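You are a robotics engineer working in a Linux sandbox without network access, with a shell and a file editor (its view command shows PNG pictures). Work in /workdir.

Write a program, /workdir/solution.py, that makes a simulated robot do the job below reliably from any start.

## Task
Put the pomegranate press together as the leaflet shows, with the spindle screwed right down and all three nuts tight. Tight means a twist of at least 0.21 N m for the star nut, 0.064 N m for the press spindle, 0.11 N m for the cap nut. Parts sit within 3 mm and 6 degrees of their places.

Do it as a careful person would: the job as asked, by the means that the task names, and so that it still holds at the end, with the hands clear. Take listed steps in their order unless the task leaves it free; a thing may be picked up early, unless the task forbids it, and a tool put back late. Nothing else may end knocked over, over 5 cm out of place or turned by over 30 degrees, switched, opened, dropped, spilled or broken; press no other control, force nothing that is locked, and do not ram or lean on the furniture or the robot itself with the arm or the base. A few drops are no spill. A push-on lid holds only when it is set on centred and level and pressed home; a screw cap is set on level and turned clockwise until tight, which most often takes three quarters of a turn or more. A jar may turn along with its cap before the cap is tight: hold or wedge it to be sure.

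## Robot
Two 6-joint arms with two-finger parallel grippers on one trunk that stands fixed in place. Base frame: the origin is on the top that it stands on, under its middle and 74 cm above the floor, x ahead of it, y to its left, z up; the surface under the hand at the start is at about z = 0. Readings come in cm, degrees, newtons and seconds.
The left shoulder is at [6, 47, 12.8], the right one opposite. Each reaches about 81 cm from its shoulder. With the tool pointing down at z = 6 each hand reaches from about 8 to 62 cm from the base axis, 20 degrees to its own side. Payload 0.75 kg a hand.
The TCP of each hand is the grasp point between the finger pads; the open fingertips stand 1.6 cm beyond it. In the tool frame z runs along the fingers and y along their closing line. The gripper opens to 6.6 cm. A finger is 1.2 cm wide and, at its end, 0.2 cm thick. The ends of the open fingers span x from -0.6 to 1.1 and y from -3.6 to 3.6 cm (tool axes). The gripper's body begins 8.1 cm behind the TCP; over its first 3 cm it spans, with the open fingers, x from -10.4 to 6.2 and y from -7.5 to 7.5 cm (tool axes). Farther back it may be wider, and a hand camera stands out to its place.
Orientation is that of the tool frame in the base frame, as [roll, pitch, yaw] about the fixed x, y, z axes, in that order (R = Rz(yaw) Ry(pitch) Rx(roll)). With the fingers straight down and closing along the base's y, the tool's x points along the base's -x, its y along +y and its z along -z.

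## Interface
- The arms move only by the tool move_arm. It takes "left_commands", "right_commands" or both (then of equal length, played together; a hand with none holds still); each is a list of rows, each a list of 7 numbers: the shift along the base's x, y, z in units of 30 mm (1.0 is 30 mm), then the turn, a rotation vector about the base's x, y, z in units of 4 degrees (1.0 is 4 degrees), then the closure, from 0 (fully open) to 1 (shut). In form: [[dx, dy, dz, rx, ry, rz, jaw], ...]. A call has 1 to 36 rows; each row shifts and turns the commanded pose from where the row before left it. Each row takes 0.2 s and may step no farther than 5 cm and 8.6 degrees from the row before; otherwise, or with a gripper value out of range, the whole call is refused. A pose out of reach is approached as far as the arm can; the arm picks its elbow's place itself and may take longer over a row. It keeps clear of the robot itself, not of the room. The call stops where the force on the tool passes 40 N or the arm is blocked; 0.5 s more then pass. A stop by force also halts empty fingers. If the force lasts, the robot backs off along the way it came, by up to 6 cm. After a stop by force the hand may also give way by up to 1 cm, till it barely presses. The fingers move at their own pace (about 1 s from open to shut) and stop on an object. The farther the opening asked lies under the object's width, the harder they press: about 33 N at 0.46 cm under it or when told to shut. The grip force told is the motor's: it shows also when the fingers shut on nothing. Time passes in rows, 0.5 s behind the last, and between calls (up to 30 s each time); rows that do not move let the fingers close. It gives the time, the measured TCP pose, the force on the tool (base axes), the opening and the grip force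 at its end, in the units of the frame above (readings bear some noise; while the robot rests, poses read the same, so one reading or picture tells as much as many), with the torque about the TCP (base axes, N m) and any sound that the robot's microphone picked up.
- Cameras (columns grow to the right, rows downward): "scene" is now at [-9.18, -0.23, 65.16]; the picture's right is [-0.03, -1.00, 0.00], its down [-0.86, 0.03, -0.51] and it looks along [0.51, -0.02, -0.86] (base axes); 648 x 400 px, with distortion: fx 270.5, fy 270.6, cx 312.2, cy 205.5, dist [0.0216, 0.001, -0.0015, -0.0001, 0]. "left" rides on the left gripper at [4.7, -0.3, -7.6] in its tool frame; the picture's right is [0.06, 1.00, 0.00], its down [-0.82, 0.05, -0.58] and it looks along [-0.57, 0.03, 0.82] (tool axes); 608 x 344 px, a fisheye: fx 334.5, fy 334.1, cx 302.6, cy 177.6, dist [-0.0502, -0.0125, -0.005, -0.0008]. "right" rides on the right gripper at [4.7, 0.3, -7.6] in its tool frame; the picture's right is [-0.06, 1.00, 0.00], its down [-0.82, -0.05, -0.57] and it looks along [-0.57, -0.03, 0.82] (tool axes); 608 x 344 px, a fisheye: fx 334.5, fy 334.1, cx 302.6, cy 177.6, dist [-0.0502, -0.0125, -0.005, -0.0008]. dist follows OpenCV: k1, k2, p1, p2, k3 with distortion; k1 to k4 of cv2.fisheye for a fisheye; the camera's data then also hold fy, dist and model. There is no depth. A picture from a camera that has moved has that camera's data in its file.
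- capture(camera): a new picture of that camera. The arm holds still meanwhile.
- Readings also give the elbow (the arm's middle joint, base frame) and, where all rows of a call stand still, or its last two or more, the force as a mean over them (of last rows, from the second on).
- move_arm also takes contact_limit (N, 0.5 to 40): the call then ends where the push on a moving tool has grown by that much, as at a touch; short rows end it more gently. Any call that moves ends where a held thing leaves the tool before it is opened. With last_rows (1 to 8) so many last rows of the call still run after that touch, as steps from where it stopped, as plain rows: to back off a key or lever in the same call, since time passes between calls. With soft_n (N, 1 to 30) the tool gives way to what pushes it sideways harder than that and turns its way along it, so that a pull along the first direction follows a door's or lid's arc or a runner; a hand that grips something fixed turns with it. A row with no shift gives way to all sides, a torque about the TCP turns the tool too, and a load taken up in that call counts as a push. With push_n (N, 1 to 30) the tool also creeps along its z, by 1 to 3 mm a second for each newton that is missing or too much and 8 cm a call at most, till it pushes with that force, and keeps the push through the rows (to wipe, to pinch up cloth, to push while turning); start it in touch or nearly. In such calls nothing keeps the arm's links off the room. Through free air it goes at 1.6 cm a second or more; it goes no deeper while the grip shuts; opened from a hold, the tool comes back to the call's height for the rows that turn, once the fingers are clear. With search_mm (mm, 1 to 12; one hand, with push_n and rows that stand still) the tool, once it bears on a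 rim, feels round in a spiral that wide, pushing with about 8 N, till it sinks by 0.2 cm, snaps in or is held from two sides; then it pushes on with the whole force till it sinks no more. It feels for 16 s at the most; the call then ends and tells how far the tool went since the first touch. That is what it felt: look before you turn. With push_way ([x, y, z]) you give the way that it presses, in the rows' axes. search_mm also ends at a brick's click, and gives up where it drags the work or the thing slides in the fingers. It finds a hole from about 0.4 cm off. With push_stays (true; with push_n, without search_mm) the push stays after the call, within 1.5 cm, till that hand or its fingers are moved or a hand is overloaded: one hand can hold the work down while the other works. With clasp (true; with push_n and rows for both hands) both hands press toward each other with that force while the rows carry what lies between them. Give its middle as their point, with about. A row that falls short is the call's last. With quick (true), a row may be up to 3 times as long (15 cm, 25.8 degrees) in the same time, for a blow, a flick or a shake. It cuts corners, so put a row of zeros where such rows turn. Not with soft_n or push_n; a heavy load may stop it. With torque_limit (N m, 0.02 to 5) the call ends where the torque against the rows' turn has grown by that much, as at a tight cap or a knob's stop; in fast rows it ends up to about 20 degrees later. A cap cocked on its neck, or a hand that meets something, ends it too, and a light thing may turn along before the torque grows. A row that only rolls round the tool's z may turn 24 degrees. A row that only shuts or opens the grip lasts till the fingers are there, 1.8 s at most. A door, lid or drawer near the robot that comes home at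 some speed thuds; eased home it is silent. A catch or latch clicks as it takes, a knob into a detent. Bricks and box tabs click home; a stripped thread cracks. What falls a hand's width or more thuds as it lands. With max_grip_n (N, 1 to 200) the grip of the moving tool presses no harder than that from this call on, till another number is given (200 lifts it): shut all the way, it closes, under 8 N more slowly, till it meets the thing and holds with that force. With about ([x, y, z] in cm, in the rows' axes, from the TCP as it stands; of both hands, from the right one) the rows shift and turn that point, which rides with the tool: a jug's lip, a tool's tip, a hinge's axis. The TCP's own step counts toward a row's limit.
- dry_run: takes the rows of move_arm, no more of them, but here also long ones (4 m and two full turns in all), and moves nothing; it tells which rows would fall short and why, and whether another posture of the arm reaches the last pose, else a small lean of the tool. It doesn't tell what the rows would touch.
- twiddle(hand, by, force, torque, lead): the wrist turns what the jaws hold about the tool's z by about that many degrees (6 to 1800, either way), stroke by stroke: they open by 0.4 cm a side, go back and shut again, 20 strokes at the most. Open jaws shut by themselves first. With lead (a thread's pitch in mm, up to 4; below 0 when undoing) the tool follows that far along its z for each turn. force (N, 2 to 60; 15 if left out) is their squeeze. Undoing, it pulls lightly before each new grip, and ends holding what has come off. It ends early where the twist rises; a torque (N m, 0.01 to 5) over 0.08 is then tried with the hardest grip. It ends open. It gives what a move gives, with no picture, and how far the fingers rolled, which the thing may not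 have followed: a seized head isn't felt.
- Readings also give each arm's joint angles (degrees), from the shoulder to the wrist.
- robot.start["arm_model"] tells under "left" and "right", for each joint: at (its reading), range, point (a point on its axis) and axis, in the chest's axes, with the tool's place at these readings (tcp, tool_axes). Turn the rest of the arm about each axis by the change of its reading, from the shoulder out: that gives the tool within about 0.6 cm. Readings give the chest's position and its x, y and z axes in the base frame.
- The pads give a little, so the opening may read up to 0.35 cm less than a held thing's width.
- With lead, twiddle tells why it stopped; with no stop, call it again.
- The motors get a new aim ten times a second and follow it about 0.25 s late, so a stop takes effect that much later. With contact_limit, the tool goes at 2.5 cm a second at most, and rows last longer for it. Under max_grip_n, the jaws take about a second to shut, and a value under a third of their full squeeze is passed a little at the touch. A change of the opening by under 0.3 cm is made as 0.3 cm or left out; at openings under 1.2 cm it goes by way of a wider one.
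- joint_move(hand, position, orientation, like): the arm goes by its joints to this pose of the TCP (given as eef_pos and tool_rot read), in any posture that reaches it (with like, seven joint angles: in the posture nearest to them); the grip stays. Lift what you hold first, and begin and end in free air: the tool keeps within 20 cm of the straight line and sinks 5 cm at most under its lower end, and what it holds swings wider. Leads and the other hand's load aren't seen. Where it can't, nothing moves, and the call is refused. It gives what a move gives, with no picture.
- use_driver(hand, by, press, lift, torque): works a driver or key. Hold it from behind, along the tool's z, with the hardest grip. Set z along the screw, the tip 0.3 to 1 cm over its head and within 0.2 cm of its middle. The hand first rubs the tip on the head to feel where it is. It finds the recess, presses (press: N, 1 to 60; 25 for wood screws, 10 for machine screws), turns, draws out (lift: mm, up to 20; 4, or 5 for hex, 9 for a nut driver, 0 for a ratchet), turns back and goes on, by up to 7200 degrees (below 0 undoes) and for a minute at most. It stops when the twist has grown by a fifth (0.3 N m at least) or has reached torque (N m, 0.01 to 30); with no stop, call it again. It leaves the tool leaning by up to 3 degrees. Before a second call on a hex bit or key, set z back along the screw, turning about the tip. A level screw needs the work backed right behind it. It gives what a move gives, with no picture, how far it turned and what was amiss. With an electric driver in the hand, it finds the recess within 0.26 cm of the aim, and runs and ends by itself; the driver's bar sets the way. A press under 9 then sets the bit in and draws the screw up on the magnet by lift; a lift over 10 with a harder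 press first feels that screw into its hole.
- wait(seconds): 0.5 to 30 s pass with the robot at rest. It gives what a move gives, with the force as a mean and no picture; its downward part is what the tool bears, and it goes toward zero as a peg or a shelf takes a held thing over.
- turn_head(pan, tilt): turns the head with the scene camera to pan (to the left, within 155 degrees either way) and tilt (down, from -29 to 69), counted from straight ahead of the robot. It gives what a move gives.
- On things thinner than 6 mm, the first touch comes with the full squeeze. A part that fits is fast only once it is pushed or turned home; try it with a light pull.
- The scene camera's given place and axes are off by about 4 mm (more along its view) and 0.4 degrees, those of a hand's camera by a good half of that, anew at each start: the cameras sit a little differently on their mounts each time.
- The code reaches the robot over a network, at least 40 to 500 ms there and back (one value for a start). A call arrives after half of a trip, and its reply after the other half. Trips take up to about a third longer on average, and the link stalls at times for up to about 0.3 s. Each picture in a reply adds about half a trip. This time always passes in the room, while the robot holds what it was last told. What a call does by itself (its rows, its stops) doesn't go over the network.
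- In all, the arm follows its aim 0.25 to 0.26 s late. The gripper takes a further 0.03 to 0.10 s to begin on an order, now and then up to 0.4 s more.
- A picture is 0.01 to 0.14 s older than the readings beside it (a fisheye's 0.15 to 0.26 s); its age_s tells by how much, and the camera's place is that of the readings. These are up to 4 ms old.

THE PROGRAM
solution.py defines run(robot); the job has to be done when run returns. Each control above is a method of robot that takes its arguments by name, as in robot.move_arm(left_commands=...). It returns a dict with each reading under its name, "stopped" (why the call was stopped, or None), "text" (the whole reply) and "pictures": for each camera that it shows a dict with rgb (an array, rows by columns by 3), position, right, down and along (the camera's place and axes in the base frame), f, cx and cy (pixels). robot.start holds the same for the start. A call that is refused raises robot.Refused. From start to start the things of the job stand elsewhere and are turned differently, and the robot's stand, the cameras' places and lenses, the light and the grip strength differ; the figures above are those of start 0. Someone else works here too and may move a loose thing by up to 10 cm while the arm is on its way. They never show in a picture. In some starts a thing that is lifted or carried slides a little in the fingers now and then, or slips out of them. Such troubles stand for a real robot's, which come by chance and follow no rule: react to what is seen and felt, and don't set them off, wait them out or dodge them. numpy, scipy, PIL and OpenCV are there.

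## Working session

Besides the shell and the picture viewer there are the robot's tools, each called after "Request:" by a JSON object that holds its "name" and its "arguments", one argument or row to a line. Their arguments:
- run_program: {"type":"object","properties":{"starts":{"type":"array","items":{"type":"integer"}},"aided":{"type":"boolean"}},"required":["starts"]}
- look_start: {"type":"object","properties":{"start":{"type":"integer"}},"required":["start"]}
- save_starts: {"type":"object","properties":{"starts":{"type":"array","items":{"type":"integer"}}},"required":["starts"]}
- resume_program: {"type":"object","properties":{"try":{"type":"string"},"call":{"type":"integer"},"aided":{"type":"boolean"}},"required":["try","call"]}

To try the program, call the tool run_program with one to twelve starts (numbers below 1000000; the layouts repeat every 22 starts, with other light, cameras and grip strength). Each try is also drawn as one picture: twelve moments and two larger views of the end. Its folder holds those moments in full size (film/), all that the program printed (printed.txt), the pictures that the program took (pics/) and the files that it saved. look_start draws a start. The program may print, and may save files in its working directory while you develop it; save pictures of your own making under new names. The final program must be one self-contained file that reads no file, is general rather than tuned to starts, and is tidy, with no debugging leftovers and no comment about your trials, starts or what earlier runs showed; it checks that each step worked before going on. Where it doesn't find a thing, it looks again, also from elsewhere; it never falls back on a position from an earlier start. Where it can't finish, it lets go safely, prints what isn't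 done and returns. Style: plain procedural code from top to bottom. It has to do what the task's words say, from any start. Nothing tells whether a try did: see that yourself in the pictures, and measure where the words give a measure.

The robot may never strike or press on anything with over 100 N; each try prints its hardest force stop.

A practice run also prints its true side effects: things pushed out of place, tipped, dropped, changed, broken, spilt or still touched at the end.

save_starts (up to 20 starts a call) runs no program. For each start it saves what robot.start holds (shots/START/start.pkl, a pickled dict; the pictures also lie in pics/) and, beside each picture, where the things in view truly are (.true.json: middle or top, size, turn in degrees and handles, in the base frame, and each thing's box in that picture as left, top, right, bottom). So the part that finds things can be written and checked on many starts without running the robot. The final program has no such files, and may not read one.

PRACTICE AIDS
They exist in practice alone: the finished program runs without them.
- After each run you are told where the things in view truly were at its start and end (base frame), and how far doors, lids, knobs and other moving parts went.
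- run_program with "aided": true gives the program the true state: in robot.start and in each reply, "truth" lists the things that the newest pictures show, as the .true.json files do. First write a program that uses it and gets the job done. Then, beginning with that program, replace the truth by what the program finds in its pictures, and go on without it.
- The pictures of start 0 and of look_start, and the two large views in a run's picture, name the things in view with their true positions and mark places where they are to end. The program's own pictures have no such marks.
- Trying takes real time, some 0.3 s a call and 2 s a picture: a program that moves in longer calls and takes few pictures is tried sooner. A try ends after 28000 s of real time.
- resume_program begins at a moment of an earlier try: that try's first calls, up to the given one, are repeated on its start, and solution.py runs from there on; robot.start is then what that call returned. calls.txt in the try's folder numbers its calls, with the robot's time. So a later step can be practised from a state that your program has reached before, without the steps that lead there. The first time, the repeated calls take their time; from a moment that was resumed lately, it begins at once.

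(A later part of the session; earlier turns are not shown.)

```bash
cd /workdir && cat src/d_fit.py src/e_parts.py
```

```text
from b_solid import *
# ---------------------------------------------------------------- fitting shapes to pictures

GAMMA = 2.2


def frame(T, sigma=(0, 0, 0, 0, 0, 0), parent=None, shape=None):
    """A rigid frame on its parent. A fit may move it by about sigma (cm and degrees, in its own axes)."""
    return Record(T=T.copy(), prior=T.copy(), sigma=np.array(sigma, float), parent=parent, shape=shape,
                  covariance=None)


def world(f):
    return f.T if f.parent is None else world(f.parent) @ f.T


def chain(f):
    return [] if f is None else [f] + chain(f.parent)


def make_view(picture, camera):
    """A picture prepared for edge search, taken from the frame camera."""
    rgb = picture["rgb"].astype(np.float32)
    light = cv2.GaussianBlur((rgb + 6) ** GAMMA, (0, 0), 0.7)
    return Record(lens=lens_of(picture), rgb=rgb, light=light, camera=camera, blockers=[], mask=None)


def pixels_of(view, points):
    return project(view.lens, apply(inv(world(view.camera)), points))


def unhidden(view, points, solids, slack=0.07):
    eye = world(view.camera)[:3, 3]
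    rays = points - eye
    free = np.ones(len(points), bool)
    limit = 1 - slack / norm(rays)
    for solid in solids:
        back = inv(world(solid))
        free &= first_hit(solid.shape, apply(back, eye), rays @ back[:3, :3].T) > limit
    return free


def visible_edges(view, body, solids):
    """The edges of a body that this view shows: own points, pixels and normals in the picture."""
    T = world(body)
    points, tangents, curves = edges_seen_from(body.shape, apply(inv(T), world(view.camera)[:3, 3]))
    placed = apply(T, points)
    pixels = pixels_of(view, placed)
    along = pixels_of(view, placed + 0.01 * tangents @ T[:3, :3].T) - pixels
    scale = view.lens.f[0] / norm(placed - world(view.camera)[:3, 3])
    keep = in_picture(view.lens, pixels) & (norm(along) > 0.0015 * scale)
    if view.mask is not None:
        keep &= sample(view.mask, pixels) < 0.05
    index = np.flatnonzero(keep)
    index = index[unhidden(view, placed[index], solids + view.blockers)]
    return Record(view=view, body=body, index=index, points=points[index], pixels=pixels[index],
                  normals=unit(along[index])[:, ::-1] * (1, -1), curves=curves[index], total=len(points))


def edge_profiles(edges, reach):
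    """Strength of the change in colour across each edge, at half-pixel steps along its normal."""
    steps = np.arange(-reach - 1, reach + 1.01, 0.5)
    n = edges.normals[:, None, None]
    grid = (edges.pixels[:, None, None] + n * steps[:, None, None]
            + n[..., ::-1] * (1, -1) * np.array([-1.2, 0, 1.2])[:, None])
    light = sample(edges.view.light, grid).mean(2)
    level = cv2.GaussianBlur(light, (41, 1), 7)[:, 1:-2] if reach > 4 else light.mean(1, keepdims=True)
    strength = norm((light[:, 3:] - light[:, :-3]) * level ** (0.5 / GAMMA - 1)) * 3.3 / GAMMA
    if edges.view.mask is not None:
        strength *= sample(edges.view.mask, grid[:, 1:-2, 1]) < 0.3
    return steps[:-3] + 0.75, strength


def find_edges(edges, reach):
    """Keeps the three best places along each normal where the picture has an edge."""
    steps, s = edge_profiles(edges, reach)
    left, mid, right = s[:, :-2], s[:, 1:-1], s[:, 2:]
    peaks = np.where((mid > left) & (mid >= right), mid, 0)
    order = np.argsort(-peaks * np.exp(-0.5 * (steps[1:-1] / reach) ** 2), axis=1)[:, :3]
    offset = steps[1:-1] + 0.25 * (right - left) / np.maximum(2 * mid - left - right, 1e-3)
    edges.offsets = np.take_along_axis(offset, order, 1)
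    strength = np.take_along_axis(peaks, order, 1)
    edges.trust = np.clip((strength - 1.5) / (strength + 7.0), 0, 1)


def edge_errors(edges, tolerance):
    """Distance of each model edge from the picture's edges (pixels), its weight and its gradient."""
    placed = apply(world(edges.body), edges.points)
    probes = pixels_of(edges.view, placed + 0.01 * np.r_[np.zeros((1, 3)), np.eye(3)][:, None])
    across = ((probes - edges.pixels) * edges.normals).sum(-1)
    errors = across[0][:, None] - edges.offsets
    weights = edges.trust / (1 + (errors / tolerance) ** 2) ** 2
    best = weights.argmax(1)[:, None]
    return (placed, np.take_along_axis(errors, best, 1)[:, 0], np.take_along_axis(weights, best, 1)[:, 0],
            (across[1:] - across[0]).T / 0.01)


def edge_jacobian(edges, placed, gradient, free):
    J = np.zeros((len(placed), 6 * len(free)))
    for k, f in enumerate(free):
        sign = any(f is g for g in chain(edges.body)) - any(f is g for g in chain(edges.view.camera))
        if sign:
            T = world(f)
            J[:, 6 * k:6 * k + 3] = sign * gradient @ T[:3, :3]
            J[:, 6 * k + 3:6 * k + 6] = sign * np.radians(np.cross(placed - T[:3, 3], gradient) @ T[:3, :3])
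    return J


def fit(sights, reaches=(8, 4, 2.5, 2)):
    """Moves the free frames until the bodies' edges lie on the pictures' edges.

    sights is a list of (view, bodies to match, other solids that may hide them).
    """
    free = []
    for view, bodies, _ in sights:
        for f in chain(view.camera) + [g for body in bodies for g in chain(body)]:
            if f.sigma.any() and not any(f is g for g in free):
                free.append(f)
    sigma = np.maximum(np.concatenate([f.sigma for f in free]), 1e-5)
    for reach in reaches:
        found = [visible_edges(view, body, bodies + others) for view, bodies, others in sights for body in bodies]
        found = [edges for edges in found if len(edges.index)]
        for edges in found:
            find_edges(edges, reach)
        for tolerance in reach * np.array([0.7, 0.5, 0.4]):
            H = np.diag(sigma ** -2.0)
            pull = H @ np.concatenate([as_six(inv(f.prior) @ f.T) for f in free])
            for edges in found:
                placed, errors, weights, gradient = edge_errors(edges, tolerance)
                J = edge_jacobian(edges, placed, gradient, free)
                weighted = J.T * weights / tolerance ** 2
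                H += weighted @ J
                pull += weighted @ errors
            for f, step in zip(free, np.linalg.solve(H, -pull).reshape(-1, 6)):
                f.T = f.T @ from_six(step)
    covariance = np.linalg.inv(H)
    for k, f in enumerate(free):
        f.covariance = covariance[6 * k:6 * k + 6, 6 * k:6 * k + 6]


def agreement(view, bodies, solids):
    """How well the bodies' visible edges lie on edges of the picture, from 0 to 1."""
    weights = [np.zeros(3)]
    for body in bodies:
        edges = visible_edges(view, body, bodies + solids)
        if len(edges.index):
            find_edges(edges, 2)
            weights.append(edge_errors(edges, 1.5)[2])
    return float(np.concatenate(weights).mean())
from b_solid import *
# ---------------------------------------------------------------- the parts of the press (cm, each standing on z = 0)

RODS, ROD_TOP, THREAD_END = (-6.8, 6.8), 19.0, 17.3
CUP_RING = (0.0, -8.4)
PEGS, RIDGES = (-10.5, -5.5), (5.3, 9.9)
RACK_PLACES = {"tube": [(x, 0, 0.8) for x in PEGS], "washer": [(x, 0, 1.57) for x in RIDGES], "spindle": [(0, 0, 0.8)]}
LEAFLET = np.array([15.2, 21.25, 26.3])


def rounded(corners, radius, bend=4, between=10):
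    corners = np.array(corners, float)
    arcs = []
    for before, corner, after in zip(np.roll(corners, 1, 0), corners, np.roll(corners, -1, 0)):
        u, v = unit(before - corner), unit(after - corner)
        half = np.arccos(u @ v) / 2
        centre = corner + unit(u + v) * radius / np.sin(half)
        ends = corner + np.array([u, v]) * radius / np.tan(half) - centre
        arcs.append(centre + unit(np.linspace(*ends, bend)) * radius)
    return np.vstack([np.r_[a, np.linspace(a[-1], b[0], between + 2)[1:-1]] for a, b in zip(arcs, arcs[1:] + arcs[:1])])


def lobed(inner, outer, lobes, count):
    wave = (1 - np.cos(lobes * np.arange(count) * 2 * np.pi / count)) / 2
    return circle(inner + (outer - inner) * wave, count)


def turned(profile, rings, sides=()):
    """A round part from its profile, its sharp rims (radius, z, points) and its walls (r0, z0, r1, z1, points)."""
    shape = new_shape()
    add_lathe(shape, profile)
    for radius, z, count in rings:
        add_ring(shape, radius, z, count=count)
    for *wall, count in sides:
        add_side(shape, *wall, count=count)
    shape.posts = [(0, 0, max(r for r, _ in profile), max(z for _, z in profile))]
    return shape


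def base_shape():
    shape = turned([(3.4, 1.4), (2.5, 2.2), (2.5, 5.2), (3.2, 6.1), (3.2, 6.2), (0, 6.2)], [(3.2, 6.2, 48)])
    outline = rounded([(8.96, 5.1), (-8.96, 5.1), (-8.96, -3.98), (-3.58, -11.91), (3.58, -11.91), (8.96, -3.98)], 2.0)
    add_hull(shape, [(*xy, z) for xy in outline * 0.985 for z in (0, 1.28)])
    add_loop(shape, outline, 1.345)
    add_ring(shape, 2.6, 1.7, CUP_RING)
    shape.posts += [(0, -7.5, 5, 1.7)] + [(x, y, 5, 1.4) for x in (-4.6, 4.6) for y in (-3, 1.2)]
    for x in RODS:
        add_lathe(shape, [(1.3, 1.4), (1, 2.4), (1, 6.2), (0.39, 6.2), (0.39, 18.8), (0.27, ROD_TOP), (0, ROD_TOP)], (x, 0))
        add_ring(shape, 1, 6.21, (x, 0), 20)
        add_ring(shape, 0.27, ROD_TOP, (x, 0), 10)
        add_side(shape, 1, 2.7, 1, 6, (x, 0), 6)
        add_side(shape, 0.395, 6.5, 0.395, 17.2, (x, 0), 24)
        add_side(shape, 0.4, 17.5, 0.4, 18.7, (x, 0), 6)
        shape.posts += [(x, 0, 1, 6.2), (x, 0, 0.4, ROD_TOP)]
    return shape


def pan_shape():
    shape = turned([(0, 0), (4.68, 0), (4.68, 1.6), (4.44, 1.6), (4.42, 0.42), (0.28, 0.42), (0.28, 1.25), (0, 1.25)],
                   [(4.68, 1.6, 64), (4.44, 1.6, 64), (4.32, 0.42, 48), (4.68, 0, 48), (0.18, 1.28, 8)],
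                   [(4.68, 0, 4.68, 1.6, 4), (0.28, 0.42, 0.28, 1.1, 3)])
    for x in RODS:
        side = np.sign(x)
        add_block(shape, (4.55 * side, 8.2 * side), (-1.28, 1.28), (0, 0.42), (10, 8))
        add_ring(shape, 0.47, 0.42, (x, 0), 20)
        add_block(shape, (0.53 * side, 0.74 * side), (-4.7, -7.75), (0, 1.16), (0, 10))
        shape.posts.append((x, 0, 1.7, 0.45))
    shape.posts += [(0, -5.5, 1, 1.2), (0, -7, 1, 1.2)]
    return shape


def bar_shape():
    shape = new_shape()
    add_block(shape, (-8.2, 8.2), (-1.6, 1.6), (0, 1.8), (30, 6), foot=True)
    for x, radius in ((RODS[0], 0.475), (0, 0.68), (RODS[1], 0.475)):
        add_ring(shape, radius, 1.8, (x, 0), 20)
    shape.posts = [(x, 0, 1.8, 1.8) for x in np.linspace(-6.8, 6.8, 9)]
    return shape


def rack_shape():
    shape = turned([(1.29, 0.8), (1.29, 3), (0.62, 3), (0.62, 0.8)], [(1.29, 3, 32), (0.62, 3, 20), (1.29, 0.8, 24)],
                   [(1.29, 0.8, 1.29, 3, 5)])
    add_block(shape, (-12.48, 11.48), (-2.99, 2.99), (0, 0.78), (36, 10), foot=True)
    for x in RIDGES:
        add_block(shape, (x - 0.36, x + 0.36), (-2.48, 2.48), (0.78, 1.57), (2, 10))
        shape.posts += [(x, y, 0.4, 1.6) for y in np.linspace(-2.2, 2.2, 7)]
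    shape.posts += [(x, 0, 0.5, 3.6) for x in PEGS]
    shape.posts += [(x, y, 1.55, 0.78) for x in np.linspace(-11, 10, 12) for y in (-1.5, 1.5)]
    return shape


def star_shape():
    shape = turned([(0.89, 0), (0.89, 0.7), (1.27, 0.7), (1.27, 1.59), (1.0, 1.72), (0, 1.8)], [(0.89, 0, 20)])
    for z in (0.7, 1.59):
        add_loop(shape, lobed(1.3, 1.6, 6, 48), z)
    for angle in (30, 90, 150):
        add_hull(shape, apply(spin(angle), box((-1.52, 1.52), (-0.2, 0.2), (0.7, 1.57))))
    shape.posts = [(0, 0, 1.6, 1.8)]
    return shape


def square_edges(shape, half, z, count):
    corners = [(half, half, z), (-half, half, z), (-half, -half, z), (half, -half, z)]
    for a, b in zip(corners, corners[1:] + corners[:1]):
        add_line(shape, a, b, count)


def grip_shape():
    shape = turned([(2.6, 0), (2.69, 0.16), (2.69, 0.96), (2.56, 1.2), (0, 1.2)], [])
    for z in (0.16, 0.96):
        add_loop(shape, lobed(2.88, 2.715, 12, 96), z)
    square_edges(shape, 0.4, 1.2, 8)
    shape.posts = [(0, 0, 2.88, 1.2)]
    return shape


def spindle_shape():
    shape = turned([(0, 0), (0.33, 0), (0.56, 0.7), (0.56, 4), (1.31, 4), (1.31, 5.94), (0.3, 6), (0.3, 8.1), (0, 8.2)],
                   [(0.33, 0, 10), (1.31, 4, 32), (1.31, 5.94, 32), (0.2, 8.2, 14)],
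                   [(0.33, 0, 0.52, 0.7, 3), (0.56, 0.8, 0.56, 4, 10), (1.31, 4, 1.31, 5.94, 8), (0.3, 7.2, 0.3, 8, 5)])
    add_hull(shape, box((-0.38, 0.38), (-0.38, 0.38), (6, 7.2)))
    for z in (6, 7.2):
        square_edges(shape, 0.38, z, 3)
    for x, y, _ in box((-0.38, 0.38), (-0.38, 0.38), (0,)):
        add_line(shape, (x, y, 6), (x, y, 7.2), 5)
    shape.posts = [(0, 0, 1.3, 6), (0, 0, 0.5, 8.2)]
    return shape


def leaflet_shape():
    """The leaflet leans back from its lower edge."""
    shape = new_shape()
    corners = [(0, -LEAFLET[1], 0), (0, LEAFLET[1], 0), LEAFLET, LEAFLET * (1, -1, 1)]
    add_hull(shape, corners + [LEAFLET * (1, 1, 0), LEAFLET * (1, -1, 0)])
    for a, b in zip(corners, corners[1:] + corners[:1]):
        add_line(shape, a, b, 25)
    shape.posts = [(x, y, 3, 0.5) for x in (3, 8, 13) for y in np.linspace(-18.5, 18.5, 11)]
    return shape


SHAPES = {
    "leaflet": leaflet_shape(),
    "base": base_shape(),
    "rack": rack_shape(),
    "cup": turned([(0, 0), (2.36, 0), (2.36, 4), (2.1, 4), (2.05, 0.38), (0, 0.38)],
                  [(2.36, 4, 48), (2.1, 4, 48), (2.36, 0.05, 48), (2.0, 0.38, 32)], [(2.36, 0.3, 2.36, 3.7, 8)]),
    "catcher": turned([(0, 0), (1.7, 0), (1.9, 1.8), (2.71, 1.8), (2.71, 2), (1.82, 2), (1.52, 0.28), (0, 0.28)],
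                      [(2.71, 2, 48), (1.82, 2, 48), (1.52, 0.28, 32)]),
    "pan": pan_shape(),
    "disc": turned([(0, 0), (2.72, 0), (2.72, 1.0), (2.6, 1.2), (0, 1.2)], [(2.72, 1.1, 64), (0.31, 1.2, 20), (2.7, 0, 32)]),
    "basket": turned([(3.07, 0), (3.07, 5.5), (2.84, 5.5), (2.84, 0)],
                     [(3.07, 5.5, 64), (2.84, 5.5, 64), (3.07, 0, 48), (2.84, 0, 48)], [(3.07, 0.3, 3.07, 5.2, 12)]),
    "plunger": turned([(0, 0), (2.72, 0), (2.72, 0.45), (0.8, 0.45), (0.8, 5.8), (0, 5.8)],
                      [(2.72, 0, 48), (2.72, 0.45, 48), (0.8, 5.8, 24)], [(0.8, 0.45, 0.8, 5.8, 12)]),
    "tube": turned([(0.8, 0), (0.8, 9.1), (0.47, 9.1)], [(0.8, 9.1, 28), (0.47, 9.1, 18), (0.8, 0, 20)],
                   [(0.8, 0, 0.8, 9.1, 20)]),
    "bar": bar_shape(),
    "washer": turned([(0.44, 0), (0.8, 0), (0.8, 0.18), (0.44, 0.18)], [(0.8, 0.18, 28), (0.44, 0.18, 18), (0.8, 0, 28)]),
    "star": star_shape(),
    "spindle": spindle_shape(),
    "grip": grip_shape(),
    "cap": turned([(1.1, 0), (1.1, 1.3), (0.6, 1.65), (0, 1.8)], [(1.1, 0, 32), (1.1, 1.3, 32)], [(1.1, 0, 1.1, 1.3, 4)]),
}
ROUND = ("cup", "catcher", "disc", "basket", "plunger", "tube", "washer", "cap")
SHAPES["plunger"].posts = [(0, 0, 2.75, 0.5), (0, 0, 0.8, 5.8)]
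```

```bash
cd /workdir && cat src/b_solid.py src/f_room.py src/x_tail.py rp.py lg.py fm.py ed.py st.py
```

```text
from a_geo import *
# ---------------------------------------------------------------- shapes: edges to look for and solids that hide them


def new_shape():
    return Record(points=np.zeros((0, 3)), tangents=np.zeros((0, 3)), curves=np.zeros(0, int),
                  sides=[], skins=np.zeros((0, 6)), hulls=[], corners=np.zeros((0, 3)))


def add_curve(shape, points, tangents):
    shape.curves = np.r_[shape.curves, np.full(len(points), shape.curves.max(initial=-1) + 1)]
    shape.points = np.r_[shape.points, points]
    shape.tangents = np.r_[shape.tangents, unit(tangents)]


def add_ring(shape, radius, z, at=(0, 0), count=48):
    xy = circle(1.0, count)
    add_curve(shape, np.c_[xy * radius + at, np.full(count, z)], np.c_[-xy[:, 1], xy[:, 0], np.zeros(count)])


def add_line(shape, a, b, count=8):
    a, b = np.asarray(a, float), np.asarray(b, float)
    t = (np.arange(count)[:, None] + 1) / (count + 1)
    add_curve(shape, a + (b - a) * t, np.tile(b - a, (count, 1)))


def add_loop(shape, outline, z):
    along = np.roll(outline, -1, 0) - np.roll(outline, 1, 0)
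    add_curve(shape, np.c_[outline, np.full(len(outline), z)], np.c_[along, np.zeros(len(outline))])


def add_side(shape, r0, z0, r1, z1, at=(0, 0), count=8):
    """A round wall, which shows as two outlines that depend on where it is seen from."""
    shape.sides.append((at[0], at[1], r0, z0, r1, z1, count))


def add_lathe(shape, profile, at=(0, 0)):
    skins = [(at[0], at[1], *a, *b) for a, b in zip(profile, profile[1:])]
    shape.skins = np.r_[shape.skins, skins]
    shape.corners = np.vstack([shape.corners] + [np.c_[circle(r, 12, at), np.full(12, z)] for r, z in profile])


def add_hull(shape, corners):
    corners = np.asarray(corners, float)
    shape.hulls.append(np.unique(ConvexHull(corners).equations.round(5), axis=0))
    shape.corners = np.r_[shape.corners, corners]


def box(x, y, z):
    return np.array([(a, b, c) for a in x for b in y for c in z], float)


def add_block(shape, x, y, z, counts=(8, 8), foot=False):
    """A box with the edges of its top, and of its foot if asked."""
    add_hull(shape, box(x, y, z))
    for height in z[::-1] if foot else z[1:]:
        for k in (0, 1):
            if counts[0]:
                add_line(shape, (x[0], y[k], height), (x[1], y[k], height), counts[0])
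            if counts[1]:
                add_line(shape, (x[k], y[0], height), (x[k], y[1], height), counts[1])


def edges_seen_from(shape, eye):
    """Points, tangents and curve numbers of the shape's edges and outlines, in its own axes."""
    points, tangents, curves = [shape.points], [shape.tangents], [shape.curves]
    for k, (cx, cy, r0, z0, r1, z1, count) in enumerate(shape.sides):
        away = eye[:2] - (cx, cy)
        reach = r0 + (r1 - r0) * (eye[2] - z0) / (z1 - z0)
        ratio = reach / max(norm(away), 1e-6)
        half = np.arccos(np.clip(ratio, -1, 1))
        t = (np.arange(count)[:, None] + 0.5) / count
        for sign in (-1, 1):
            a = np.arctan2(away[1], away[0]) + sign * half
            low = np.array([cx + r0 * np.cos(a), cy + r0 * np.sin(a), z0])
            high = np.array([cx + r1 * np.cos(a), cy + r1 * np.sin(a), z1])
            points.append(low + (high - low) * t)
            tangents.append(np.tile(unit(high - low) * (abs(ratio) < 0.9), (count, 1)))
            curves.append(np.full(count, 100 + 2 * k + (sign > 0)))
    return np.vstack(points), np.vstack(tangents), np.concatenate(curves)


def first_hit(shape, eye, rays):
    """How far along each ray (in lengths of that ray) the shape is first met; inf where it is missed."""
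    hit = np.full(len(rays), np.inf)
    if not len(shape.corners):
        return hit
    middle = (shape.corners.max(0) + shape.corners.min(0)) / 2
    near = norm(np.cross(unit(rays), middle - eye)) < norm(shape.corners - middle).max() + 0.1
    d = rays[near]
    if not len(d):
        return hit
    best = np.full(len(d), np.inf)
    with np.errstate(divide="ignore", invalid="ignore"):
        if len(shape.skins):
            cx, cy, r0, z0, r1, z1 = shape.skins.T
            level = np.abs(z1 - z0) < 1e-4
            ox, oy, dx, dy, dz = eye[0] - cx, eye[1] - cy, d[:, :1], d[:, 1:2], d[:, 2:]
            t = (z0 - eye[2]) / dz
            r = np.hypot(ox + t * dx, oy + t * dy)
            met = level & (t > 0) & ((r - r0) * (r - r1) <= 0)
            best = np.where(met, t, np.inf).min(1)
            slope = np.where(level, 0, (r1 - r0) / (z1 - z0))
            re = r0 + slope * (eye[2] - z0)
            a = dx * dx + dy * dy - (slope * dz) ** 2
            b = ox * dx + oy * dy - re * slope * dz
            root = np.sqrt(b * b - a * (ox * ox + oy * oy - re * re))
            for t in ((-b - root) / a, (-b + root) / a):
                z = eye[2] + t * dz
                met = ~level & (t > 0) & ((z - z0) * (z - z1) <= 0)
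                best = np.minimum(best, np.where(met, t, np.inf).min(1))
        for planes in shape.hulls:
            rate = d @ planes[:, :3].T
            t = -(planes[:, :3] @ eye + planes[:, 3]) / rate
            enter = np.where(rate < 0, t, -np.inf).max(1)
            leave = np.where(rate >= 0, t, np.inf).min(1)
            best = np.minimum(best, np.where((enter < leave) & (enter > 0), enter, np.inf))
    hit[near] = best
    return hit
from c_arm import *
from d_fit import *
from e_parts import *
# ---------------------------------------------------------------- keeping clear of things

ROBOT_POSTS = [(0, 0, 6.5, 4), (-2, 0, 5, 70), (6, 47, 11.3, 15), (6, -47, 11.3, 15), (6, 47, 8, 18), (6, -47, 8, 18),
               (-8, 47, 10, 8), (-8, -47, 10, 8)]
WALL = 74.0
CRUISE = 8.0


def lattice(x, y, z, step):
    axes = [np.linspace(a, b, int(np.ceil(abs(b - a) / step)) + 1) for a, b in (x, y, z)]
    return np.stack(np.meshgrid(*axes), -1).reshape(-1, 3)


def balls(points, radius):
    """Rows of x, y, z, the reach sideways and the reach downward."""
    return np.c_[points, np.full((len(points), 2), radius)]


HAND_BODY = np.vstack([balls(lattice((-2, 2), (-6.5, 6.5), (-10.5, -9.1), 1.7), 1.1),
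                       balls(lattice((-9, -3), (-1, 1), (-14, -10.9), 2.0), 1.5),
                       balls(lattice((3.6, 5.4), (-0.5, 0.5), (-9, -7.4), 1.0), 1.1),
                       balls(lattice((0, 0), (0, 0), (-21, -13), 2.7), 4.0)])
FINGER = balls(np.vstack([lattice((0.02 - 0.36 * back, 0.95 + 0.2 * back), (0.12, 0.12 + 0.43 * min(back, 7)),
                                  (1.55 - back, 1.55 - back), 0.5 + 0.15 * back)
                          for back in (0, 0.6, 1.3, 2.1, 3, 4, 5.2, 6.5, 8)]), 0.15)


def hand_balls(gap):
    finger = FINGER + (0, gap / 2, 0, 0, 0)
    return np.vstack([HAND_BODY, finger, finger * (1, -1, 1, 1, 1)])


def link_balls(side, q):
    upper, fore, _ = arm_links(side, q)
    return balls(np.r_[apply(upper, np.outer([12, 18, 24, 30.6], UP)), apply(fore, np.outer([6, 12, 18, 24, 30], UP))], 3.6)


def posts_of(thing):
    """Upright cylinders (x, y, radius, top) that enclose the thing."""
    T = world(thing)
    if tilt_of(T) < 20:
        return [(*apply(T, (x, y, top))[:2], radius, T[2, 3] + top) for x, y, radius, top in thing.shape.posts]
    return [(x, y, max(r0, r1), z + max(r0, r1)) for _, _, r0, z0, r1, z1 in thing.shape.skins if z1 > z0
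            for x, y, z in apply(T, np.outer(np.linspace(z0 + 0.3, z1 - 0.3, int(z1 - z0) + 2), UP))]


def with_parts(job, holder):
    return [holder] + [thing for thing in job.things.values() if thing.parent is holder]


def in_hand(arm):
    return inv(arm.hand.T) @ world(arm.load)


def load_balls(arm):
    shape, held = arm.load.shape, in_hand(arm)
    if tilt_of(world(arm.load)) > 20:
        return balls(apply(held, shape.corners), 0.3)
    return np.array([(*apply(held, (x, y, 0)), radius, 0.1) for x, y, radius, _ in shape.posts])


def surroundings(job, arm, ignore=(), gap=None, load=True):
    """What the arm has to keep clear of, and the hand with whatever it carries."""
    carried = [other.load for other in job.arms.values()]
    posts = ROBOT_POSTS + [post for thing in job.things.values() if thing.seen
                           and not any(thing is other for other in [*ignore, *carried]) for post in posts_of(thing)]
    other = job.arms["left" if arm.side == "right" else "right"]
    hand = hand_balls(arm.gap if gap is None else gap)
    if load and arm.load is not None:
        hand = np.r_[hand, load_balls(arm)]
    return Record(posts=np.array(posts + job.clutter), leaflet=job.things["leaflet"], hand=hand, side=arm.side,
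                  other=np.r_[link_balls(other.side, other.q), balls(apply(hand_pose(other), np.outer([-2, -9, -16], UP)), 8)])


def clearance(room, T, floor=-9.0):
    """The least distance between the arm, with its tool at T, and its surroundings or a floor at this height."""
    q = inverse(room.side, T)
    if q is None:
        return -9.0
    moving = np.r_[np.c_[apply(T, room.hand[:, :3]), room.hand[:, 3:]], link_balls(room.side, q)[4:]]
    x, y, z, radius, drop = moving.T
    low = z - drop
    posts = room.posts[room.posts[:, 3] > low.min() - 6]
    posts = posts[norm(posts[:, :2] - T[:2, 3]) - posts[:, 2] < norm(moving[:, :2] - T[:2, 3]).max() + 8]
    gaps = np.maximum(np.hypot(x[:, None] - posts[:, 0], y[:, None] - posts[:, 1]) - posts[:, 2] - radius[:, None],
                      low[:, None] - posts[:, 3])
    deep, aside, _ = apply(inv(room.leaflet.T), moving[:, :3]).T
    leaflet = np.max([0.5 * z - 0.866 * deep, np.abs(aside) - LEAFLET[1], z - LEAFLET[2]], axis=0) - radius
    coarse = moving[radius > 1]
    arms = norm(coarse[:, None, :3] - room.other[:, :3]) - coarse[:, 3:4] - room.other[:, 3] - 2
    return float(min(gaps.min(initial=10.0), leaflet.min(), (WALL - x - radius).min(), low.min() - floor,
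                     low[drop > 1].min() - 0.5, arms.min()))


def joint_path(a, b):
    steps = max(np.abs(b - a) / (3, 3, 3, 6, 5, 6.5))
    return list(np.linspace(a, b, int(np.ceil(steps)) + 1)[1:])


def line_path(arm, start, goal, step=1.0):
    """Motor angles along a straight line of the tool, or None where the arm can't follow it."""
    turn = rotvec(goal @ inv(start))
    count = max(1, int(np.ceil(max(norm(goal[:3, 3] - start[:3, 3]) / step, norm(turn) / 4))))
    path = [motor_angles(arm, pose(start[:3, 3] + (goal - start)[:3, 3] * t, rot(turn * t) @ start[:3, :3]))
            for t in np.arange(1, count + 1) / count]
    if any(q is None for q in path) or not within_limits(path[-1]) or np.abs(np.diff(path, axis=0)).max(initial=0) > 40:
        return None
    return path


def is_free(arm, room, path, margin):
    order = sorted(range(len(path)), key=lambda k: k % 4)
    return all(clearance(room, true_pose(arm, path[k]), CRUISE - margin) > margin for k in order)


def ways_out(arm, room, T, margin):
    """Short paths from T up into free air, each a list of motor angles that begins at T."""
    first = motor_angles(arm, T)
    inward = unit((SHOULDER[arm.side] - T[:3, 3]) * (1, 1, 0))
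    ways = [[first]] if is_free(arm, room, [first], margin) else []
    usual = [(0, direction) for direction in (UP, -T[:3, 2], unit(UP + 0.5 * inward), unit(UP + 1.5 * inward))]
    for lift, direction in usual + [(lift, unit((*xy, 1.2))) for lift in (3, 9) for xy in circle(1, 6)]:
        if lift and len(ways) > 2:
            break
        way, least, kept = [first], clearance(room, T), -6
        for distance in np.arange(1.5, 27, 1.5):
            step = shifted(T, UP * min(distance, lift) + direction * max(distance - lift, 0))
            q = motor_angles(arm, step)
            room_left = clearance(room, step) if within_limits(q, -1.5) else -9
            if room_left < min(margin, least - 0.15):
                break
            way, least = way + [q], max(least, room_left)
            if distance >= kept + 6 and is_free(arm, room, [q], margin):
                ways.append(way)
                kept = distance
    return sorted(ways, key=len)


def plan(arm, room, goal, margin=1.8):
    """Motor angles that take the tool to the goal without touching anything, or None."""
    if not within_limits(motor_angles(arm, goal)):
        return None
    outs, ins = ways_out(arm, room, hand_pose(arm), margin), ways_out(arm, room, goal, margin)
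    pairs = sorted(((a, b) for a in outs for b in ins), key=lambda pair: len(pair[0]) + len(pair[1]))
    for out, back in pairs[:30] + pairs[30::3]:
        middle = joint_path(out[-1], back[-1])
        if is_free(arm, room, middle, margin):
            return out[1:] + middle + back[-2::-1]
    for out, back in pairs[::-7][:8]:
        for shoulder, elbow, pitch in ((-15, 85, 105), (-30, 90, 100), (0, 70, 90)):
            high = [np.array([q[0], shoulder, elbow, 0, pitch, q[5]]) for q in (out[-1], back[-1])]
            middle = joint_path(out[-1], high[0]) + joint_path(*high) + joint_path(high[1], back[-1])
            if is_free(arm, room, middle, margin):
                return out[1:] + middle + back[-2::-1]
    return None
import pickle, os, sys, time, numpy as np
np.set_printoptions(precision=2,suppress=True,linewidth=250)
np.set_printoptions(legacy='1.25')
NAMES={'press base':'base','juice cup':'cup','seed catcher':'catcher','juice pan':'pan','drain disc':'disc','press basket':'basket','press plunger':'plunger','spacer tube':'tube','crossbar':'bar','washer':'washer','star nut':'star','press spindle':'spindle','hand grip':'grip','cap nut':'cap'}
def truth_pose(o):
    k=NAMES[o['name']]; c=np.array(o['centre']); T=flat(*c,o['yaw'])@pose(R=rot((o['tilt'],0,0)))
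    return T@pose((0,{'base':3.4,'pan':1.58}.get(k,0),-o['size'][2]/2))
def truth_things(truth):
    out={}
    for o in truth or []:
        if o['name'] in NAMES:
            k=NAMES[o['name']]; n=k
            if k in('tube','washer','star'): n=k+(' 2' if k+' 1' in out else ' 1')
            out[n]=truth_pose(o)
    return out
class Spy:
    "records calls and pictures"
    def __init__(s,robot): s.r=robot; s.start=robot.start; s.Refused=robot.Refused; s.log=[]; s.n=0; s.last=robot.start; s.truth=robot.start.get('truth'); s.known=truth_things(s.truth); s.job=None; os.makedirs('shots',exist_ok=True)
    def __getattr__(s,name):
        def call(**kw):
            r=getattr(s.r,name)(**kw)
            if 'time' in r and 'left_eef_pos' in r: s.last=r
            for c,p in (r.get('pictures') or {}).items():
                s.truth=r.get('truth'); s.known.update(truth_things(s.truth)); p=dict(p); p['rgb']=cv2.imencode('.jpg',p['rgb'],[1,97,cv2.IMWRITE_JPEG_SAMPLING_FACTOR,0x111111])[1]
                pickle.dump(dict(cam=c,pic=p,truth=r.get('truth'),call=len(s.log)+1,job=frozen(s.job),state={k:v for k,v in s.last.items() if k not in('pictures','text','truth')}),open(f'shots/{s.n:03d}.pkl','wb')); s.n+=1; SHOT[0]=s.n-1
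            s.log.append((name,kw,{k:v for k,v in r.items() if k not in('pictures','truth')}))
            extra=[l for l in r.get('text','').split('\n') if any(w in l for w in ('sound','heard','thud','crack','click'))] if name!='capture' else []
            if (r.get('stopped') and 'torque_limit' not in kw) or extra: print('  !!',len(s.log),name,r.get('stopped'),extra)
            return r
        return call
    def save(s,**extra): pickle.dump(dict(log=s.log,**extra),open('data.pkl','wb'))
SHOT=[0]
def frozen(job):
    if job is None: return None
    r,rep=job.robot,job.reply; job.robot=None; job.reply={k:v for k,v in rep.items() if k not in('pictures','truth')}
    for t in job.things.values(): t.shape=None
    b=pickle.dumps(job); job.robot,job.reply=r,rep
    for t in job.things.values(): t.shape=SHAPES[t.kind]
    return b
def thaw(b,robot=None):
    job=pickle.loads(b); job.robot=robot
    for t in job.things.values():
        t.shape=SHAPES[t.kind]
        vars(t).setdefault('failed',[]); vars(t).setdefault('measured',False); t.holder=job.things['base']
        if hasattr(t,'spec'): t.spec=PARTS.get('lying '*t.lying+t.kind,PARTS[t.kind])
    if robot is not None: robot.job=job
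    return job
def mark(job,name):
    open(f'state_{name}.pkl','wb').write(frozen(job)); print(f'== {name} call {len(job.robot.log)} shot {SHOT[0]} t={job.reply.get("time")}',flush=True)
def restore(robot,run,name): return thaw(open(f'/workdir/runs/{run}/state_{name}.pkl','rb').read(),robot)

_search=search
def draw(view,bodies,solids,tag):
    if not view.lens.fisheye: return
    im=cv2.resize((255*(view.rgb[:,:,::-1]/255.)**.75).astype(np.uint8),None,fx=1.5,fy=1.5,interpolation=cv2.INTER_CUBIC) if not hasattr(view,'im') else view.im
    for b in bodies:
        e=visible_edges(view,b,list(bodies)+list(solids))
        if not len(e.index): continue
        find_edges(e,2); w=edge_errors(e,1.0)[2]
        for p,ww in zip(e.pixels,w): cv2.circle(im,tuple(np.round(((p+.5)*1.5-.5)*16).astype(int)),16,(0,255,0) if ww>.15 else (255,0,255),-1,cv2.LINE_AA,4)
    if not hasattr(view,'im'): view.no=SHOT[0]; view.tag=''
    view.im=im; view.tag+=tag+' '; o=im[::-1,::-1].copy(); cv2.putText(o,f'{view.no} {view.tag}',(4,16),0,.6,(0,255,255),1)
    os.makedirs('fits',exist_ok=True); cv2.imwrite(f'fits/{view.no:03d}.jpg',o,[1,85])
def search(view,body,bodies,solids,*a,**k):
    m=_search(view,body,bodies,solids,*a,**k); draw(view,bodies,solids,f"{getattr(bodies[0],'name','')} {m:.2f}"); return m
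def nearest_true(job,th):
    T=truth_things(job.robot.truth); B=job.robot.known.get('base'); est=inv(job.things['base'].T)@world(th)
    c=[inv(B)@P for n,P in T.items() if n.split()[0]==th.kind and B is not None]
    return (min(c,key=lambda P:norm(P[:3,3]-est[:3,3])) if c else None),est
def truly(job,th):
    P,est=nearest_true(job,th); B=job.robot.known.get('base')
    return '' if P is None else f'| true {P[:3,3]} tilt {tilt_of(P):.0f} yaw {yaw_of(P):.0f} base {as_six(B)[[0,1,5]].round(1)}'
def debug_truth(job,arm):
    th=arm.load; P,est=nearest_true(job,th)
    if P is not None:
        mid=(0,0,th.shape.corners[:,2].max()/2)
        print('  est-true (mid)',apply(est,mid)-apply(P,mid),'tilt',round(tilt_of(est),1),round(tilt_of(P),1),'yaw',round(wrap(yaw_of(est)-yaw_of(P),180),1) if is_keyed(th) else '')
_new_job=new_job; _run=run
def new_job(robot):
    job=_new_job(robot)
    if isinstance(robot,Spy): robot.job=job
    return job
def logged(f,robot):
    "runs f with prints going to log.txt; only a digest is printed"
    import io,contextlib,traceback
    robot=Spy(robot)
    with open('log.txt','w',buffering=1) as out, contextlib.redirect_stdout(out):
        try: f(robot)
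        except Exception: print('CRASH',traceback.format_exc()[-900:])
    robot.save(); L=open('log.txt').read().split('\n'); last=[l for l in L if l.startswith('==')][-1:]
    print(last,[l[:70] for l in L if l.startswith(('Trouble','CRASH','Not','The'))][:8])
def run(robot): logged(_run,robot)
import sys,pickle,glob
exec(open('/workdir/build.py').read().split("if __name__")[0])
exec(body(False)); exec(open('/workdir/src/x_tail.py').read())
def rdir(n): return glob.glob(f'/workdir/runs/{n:03d}_*' if isinstance(n,int) else f'/workdir/runs/{n[0]:03d}_start{n[1]}')[0]
def load(n): return pickle.load(open(rdir(n)+'/data.pkl','rb'))
def state(n,name): return thaw(open(rdir(n)+f'/state_{name}.pkl','rb').read())
def shot(n,i):
    "job (as it was when the picture was taken), view and record of a recorded picture"
    s=pickle.load(open(rdir(n)+f'/shots/{i:03d}.pkl','rb')); p=s['pic']; p['rgb']=cv2.imdecode(p['rgb'],1); job=thaw(s['job'])
    job.robot=Record(capture=lambda camera:{'pictures':{camera:p}},truth=s['truth'],known=truth_things(s['truth']))
    v=make_view(p,frame(shifted(camera_pose(p),job.head_shift))) if s['cam']=='scene' else hand_view(job,job.arms[s['cam']])
    return job,v,s
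from mt import mont
def over(view,bodies,solids=(),sc=1.5,crop=False,tag=''):
    im=cv2.resize((255*(view.rgb[:,:,::-1]/255.)**.75).astype(np.uint8),None,fx=sc,fy=sc,interpolation=cv2.INTER_CUBIC); P=[]
    for b in bodies:
        e=visible_edges(view,b,list(bodies)+list(solids))
        if not len(e.index): continue
        find_edges(e,2); w=edge_errors(e,1.0)[2]; P.append((e.pixels+.5)*sc-.5)
        for p,ww in zip(P[-1],w): cv2.circle(im,tuple(np.round(p*16).astype(int)),16,(0,255,0) if ww>.15 else (255,0,255),-1,cv2.LINE_AA,4)
    if crop and P:
        P=np.vstack(P); a=np.maximum(P.min(0)-25,0).astype(int); b=(P.max(0)+25).astype(int); im=im[a[1]:b[1],a[0]:b[0]]
    im=im[::-1,::-1].copy() if view.lens.fisheye else im
    cv2.putText(im,str(tag),(4,16),0,.6,(0,255,255),1); return im
def dimfit(sights,P,Sg,reaches=(4,3,2,2,1.5)):
    "bodies with .make(P) are rebuilt; frames with sigma are free"
    keys=list(Sg); P0=dict(P); free=[]
    for view,bodies,_ in sights:
        for f in chain(view.camera)+[g for b in bodies for g in chain(b)]:
            if f.sigma.any() and not any(f is g for g in free): free.append(f)
    allb={id(b):b for _,bs,os_ in sights for b in bs+os_ if hasattr(b,'make')}
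    sigma=np.r_[np.maximum(np.concatenate([f.sigma for f in free]),1e-5),[Sg[k] for k in keys]]
    for reach in reaches:
      for tol in reach*np.array([.6,.4]):
        made={}
        for b in allb.values():
            if b.make not in made: made[b.make]=[b.make(P)]+[b.make({**P,k:P[k]+.01}) for k in keys]
            b.shape=made[b.make][0]
        H=np.diag(sigma**-2.); pull=H@np.r_[np.concatenate([as_six(inv(f.prior)@f.T) for f in free]),[P[k]-P0[k] for k in keys]]
        for view,bodies,others in sights:
            for b in bodies:
                e=visible_edges(view,b,bodies+others)
                if not len(e.index): continue
                find_edges(e,reach); placed,err,w,g=edge_errors(e,tol); J=edge_jacobian(e,placed,g,free); K=np.zeros((len(err),len(keys)))
                if hasattr(b,'make'):
                    T=world(b); eye=apply(inv(T),world(view.camera)[:3,3])
                    for j,sh in enumerate(made[b.make][1:]): K[:,j]=(((edges_seen_from(sh,eye)[0][e.index]-e.points)@T[:3,:3].T)*g).sum(1)/.01
                J=np.c_[J,K]; W=J.T*w/tol**2; H+=W@J; pull+=W@err
        st=np.linalg.solve(H,-pull)
        for i,f in enumerate(free): f.T=f.T@from_six(st[6*i:6*i+6])
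        for j,k in enumerate(keys): P[k]+=st[6*len(free)+j]
    sd=np.sqrt(np.diag(np.linalg.inv(H)))[6*len(free):]
    print({k:f'{P[k]:.3f}~{s:.3f}' for k,s in zip(keys,sd)})
search=_search
import sys,glob,re
# lg.py RUN START FROM TO [drop-regex]
f=glob.glob(f'runs/{int(sys.argv[1]):03d}_start{sys.argv[2]}/log.txt')[0]; on=sys.argv[3]=='-'
drop=sys.argv[5] if len(sys.argv)>5 else r'survey|at grasp'
for l in open(f):
    if not on and re.search(sys.argv[3],l): on=True
    elif on and len(sys.argv)>4 and re.search(sys.argv[4],l): print(l[:100].rstrip()); break
    if on and not re.search(drop,l): print(re.sub(r' +',' ',l.rstrip()).replace('[ ','[').replace(' ]',']')[:170])
import sys,cv2,glob
from mt import mont
a=sys.argv[1].split(',');run=glob.glob(f'runs/{int(a[0]):03d}_start'+(a[1] if len(a)>1 else '*'))[0]; sel=eval(sys.argv[2]); cols=int(sys.argv[3]) if len(sys.argv)>3 else 2; sc=float(sys.argv[4]) if len(sys.argv)>4 else .75
ims=[cv2.imread(f'{run}/fits/{i:03d}.jpg') for i in sel]; ims=[i for i in ims if i is not None]
mont([cv2.resize(i,None,fx=sc,fy=sc,interpolation=cv2.INTER_AREA) for i in ims],cols,'v/o.png')
def edit(f,*pairs):
    s=open(f).read()
    for a,b in pairs:
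        assert a in s,a
        s=s.replace(a,b)
    open(f,'w').write(s)
import glob,re,collections,sys
import numpy as np
np.set_printoptions(precision=2,suppress=True,linewidth=200)
D=collections.defaultdict(list); num=lambda s:[float(a) for a in re.findall(r'-?\d+\.?\d*(?:e-?\d+)?',s)]
for f in sorted(glob.glob(f'/workdir/runs/{sys.argv[1]}*/log.txt')):
    dn=e=tr=None
    for l in open(f):
        if l.startswith('   down'): dn=num(l)
        if l.startswith('  est-true'): e=num(l)
        if l.startswith('  seated') and '| true' in l: tr=num(l.split('| true')[1])
        if l.startswith('=='):
            n=l.split()[1]
            if dn and e and tr: D[n].append([*dn[3:5],*e[:3],tr[0]-round(tr[0]/6.8)*6.8,tr[1]-round(tr[1]/8.4)*8.4,dn[2]-dn[0]])
            dn=e=tr=None
for n,v in D.items():
    v=np.array(v); h=lambda a:np.percentile(np.hypot(*a.T),[50,90,100])
    print(f'{n:8s}',len(v),'miss',h(v[:,:2]),'est',h(v[:,2:4]),'estz',np.percentile(v[:,4],[0,50,100]),'final',h(v[:,5:7]),'mean',v[:,5:7].mean(0),'over',np.percentile(v[:,7],[0,100]))
```

```bash
cd /workdir; python st.py 023; for s in 88 95 109; do echo "=== $s"; grep -n -E "Trouble|==|!!" runs/023_start$s/log.txt | cut -c1-110 | head -60; done
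```

```text
cup      12 miss [0.13 0.3  0.31] est [0.17 0.21 0.23] estz [0.05 0.15 0.27] final [0.05 0.1  0.32] mean [-0.03  0.01] over [0.22 0.47]
catcher  12 miss [0.07 0.2  0.24] est [0.08 0.1  0.15] estz [0.04 0.08 0.17] final [0.16 0.22 0.27] mean [-0.05 -0.02] over [-0.06  0.48]
pan      10 miss [0.15 0.27 0.46] est [0.1  0.24 0.3 ] estz [-0.07 -0.01  0.11] final [0.07 0.14 0.15] mean [-0.02  0.04] over [0.24 0.54]
disc     10 miss [0.12 0.2  0.33] est [0.07 0.18 0.25] estz [-0.06 -0.03  0.02] final [0.13 0.18 0.18] mean [-0.01  0.06] over [0.26 0.37]
basket   10 miss [0.13 0.22 0.31] est [0.13 0.19 0.2 ] estz [0.02 0.12 0.16] final [0.18 0.22 0.23] mean [-0.04  0.06] over [0.27 0.5 ]
plunger  10 miss [0.17 0.23 0.32] est [0.18 0.32 0.43] estz [-0.03  0.05  0.65] final [0.31 0.34 0.35] mean [-0.    0.02] over [0.26 0.65]
tube     20 miss [0.13 0.28 0.46] est [0.13 0.24 0.28] estz [-0.27 -0.01  0.16] final [0.1  0.14 0.18] mean [ 0.   -0.01] over [0.1  0.62]
bar      10 miss [0.21 0.32 0.41] est [0.14 0.42 0.46] estz [-0.13 -0.01  0.06] final [0.08 0.11 0.11] mean [-0.02 -0.01] over [0.29 0.63]
washer   17 miss [0.15 0.25 0.33] est [0.1  0.19 0.21] estz [-0.2  -0.11  0.05] final [0.09 0.14 0.15] mean [-0.01 -0.  ] over [-0.57  0.23]
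star     14 miss [0.14 0.18 0.3 ] est [0.1  0.18 0.23] estz [-0.06  0.03  0.24] final [0.06 0.11 0.12] mean [-0.01 -0.01] over [0.02 0.39]
spindle  4 miss [0.13 0.34 0.42] est [0.22 0.53 0.64] estz [-1.97 -0.98 -0.05] final [0.08 0.13 0.15] mean [ 0.04 -0.02] over [-0.1   0.42]
grip     4 miss [0.18 0.26 0.29] est [0.16 0.2  0.2 ] estz [-0.02  0.04  0.1 ] final [0.06 0.08 0.08] mean [0.   0.01] over [0.33 0.66]
cap      3 miss [0.14 0.16 0.16] est [0.04 0.08 0.09] estz [-0.01  0.02  0.04] final [0.07 0.08 0.08] mean [0.01 0.  ] over [0.29 0.38]
=== 88
4:== ready call 36 shot 11 t=103.1
16:== cup call 67 shot 17 t=173.4
19:Trouble: the catcher is not where it was seen.
33:== catcher call 104 shot 25 t=263.5
43:Trouble: the pan can't be taken that way.
72:== pan call 206 shot 47 t=570.6
85:== disc call 235 shot 53 t=634.8
98:== basket call 272 shot 59 t=709.8
119:== plunger call 332 shot 69 t=854.2
139:== tube 1 call 365 shot 75 t=936.0
162:== tube 2 call 400 shot 81 t=1037.6
193:== bar call 454 shot 91 t=1222.6
211:== washer 1 call 496 shot 99 t=1339.9
222:== washer 2 call 523 shot 105 t=1398.3
248:== star 1 call 629 shot 116 t=1636.8
273:== star 2 call 723 shot 127 t=1857.0
276:Trouble: the spindle can't be taken.
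280:Trouble: the spindle can't be taken.
284:Trouble: the spindle can't be taken.
288:Trouble: the spindle can't be taken.
292:Trouble: the spindle can't be taken.
296:Trouble: the spindle can't be taken.
300:Trouble: the spindle can't be taken.
304:Trouble: the spindle can't be taken.
=== 95
4:== ready call 37 shot 11 t=92.8
7:Trouble: the cup is not where it was seen.
20:== cup call 76 shot 19 t=177.0
33:== catcher call 109 shot 25 t=249.3
54:== pan call 152 shot 33 t=339.3
68:  !! 208 move_arm stopped in row 7 (right hand): the held thing left the tool; the commanded pose is now th
69:Trouble: disc slipped out of the fingers.
83:== disc call 249 shot 55 t=549.9
96:== basket call 279 shot 61 t=608.6
114:== plunger call 319 shot 67 t=704.0
136:== tube 1 call 376 shot 77 t=832.6
158:== tube 2 call 410 shot 83 t=918.4
183:Trouble: the bar does not go into its place.
207:== bar call 517 shot 103 t=1234.6
219:== washer 1 call 541 shot 109 t=1289.7
230:== washer 2 call 568 shot 115 t=1341.1
240:  !! 592 move_arm None ['heard: thud']
244:Trouble: the fingers did not close on the star 1.
252:Trouble: the fingers did not close on the star 1.
260:Trouble: the fingers did not close on the star 1.
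268:Trouble: the fingers did not close on the star 1.
276:  !! 704 move_arm stopped in row 2 (right hand): the held thing left the tool; the commanded pose is now t
277:Trouble: the fingers did not close on the star 1.
285:Trouble: the fingers did not close on the star 1.
293:Trouble: the fingers did not close on the star 1.
301:Trouble: the fingers did not close on the star 1.
=== 109
4:== ready call 37 shot 11 t=102.0
16:== cup call 70 shot 17 t=169.4
29:== catcher call 101 shot 23 t=236.5
41:  !! 129 move_arm stopped in row 29 (right hand): the held thing left the tool; the commanded pose is now t
42:Trouble: pan slipped out of the fingers.
65:Trouble: the pan is not to be found.
88:Trouble: the pan is not to be found.
111:Trouble: the pan is not to be found.
134:Trouble: the pan is not to be found.
157:Trouble: the pan is not to be found.
180:Trouble: the pan is not to be found.
203:Trouble: the pan is not to be found.
```

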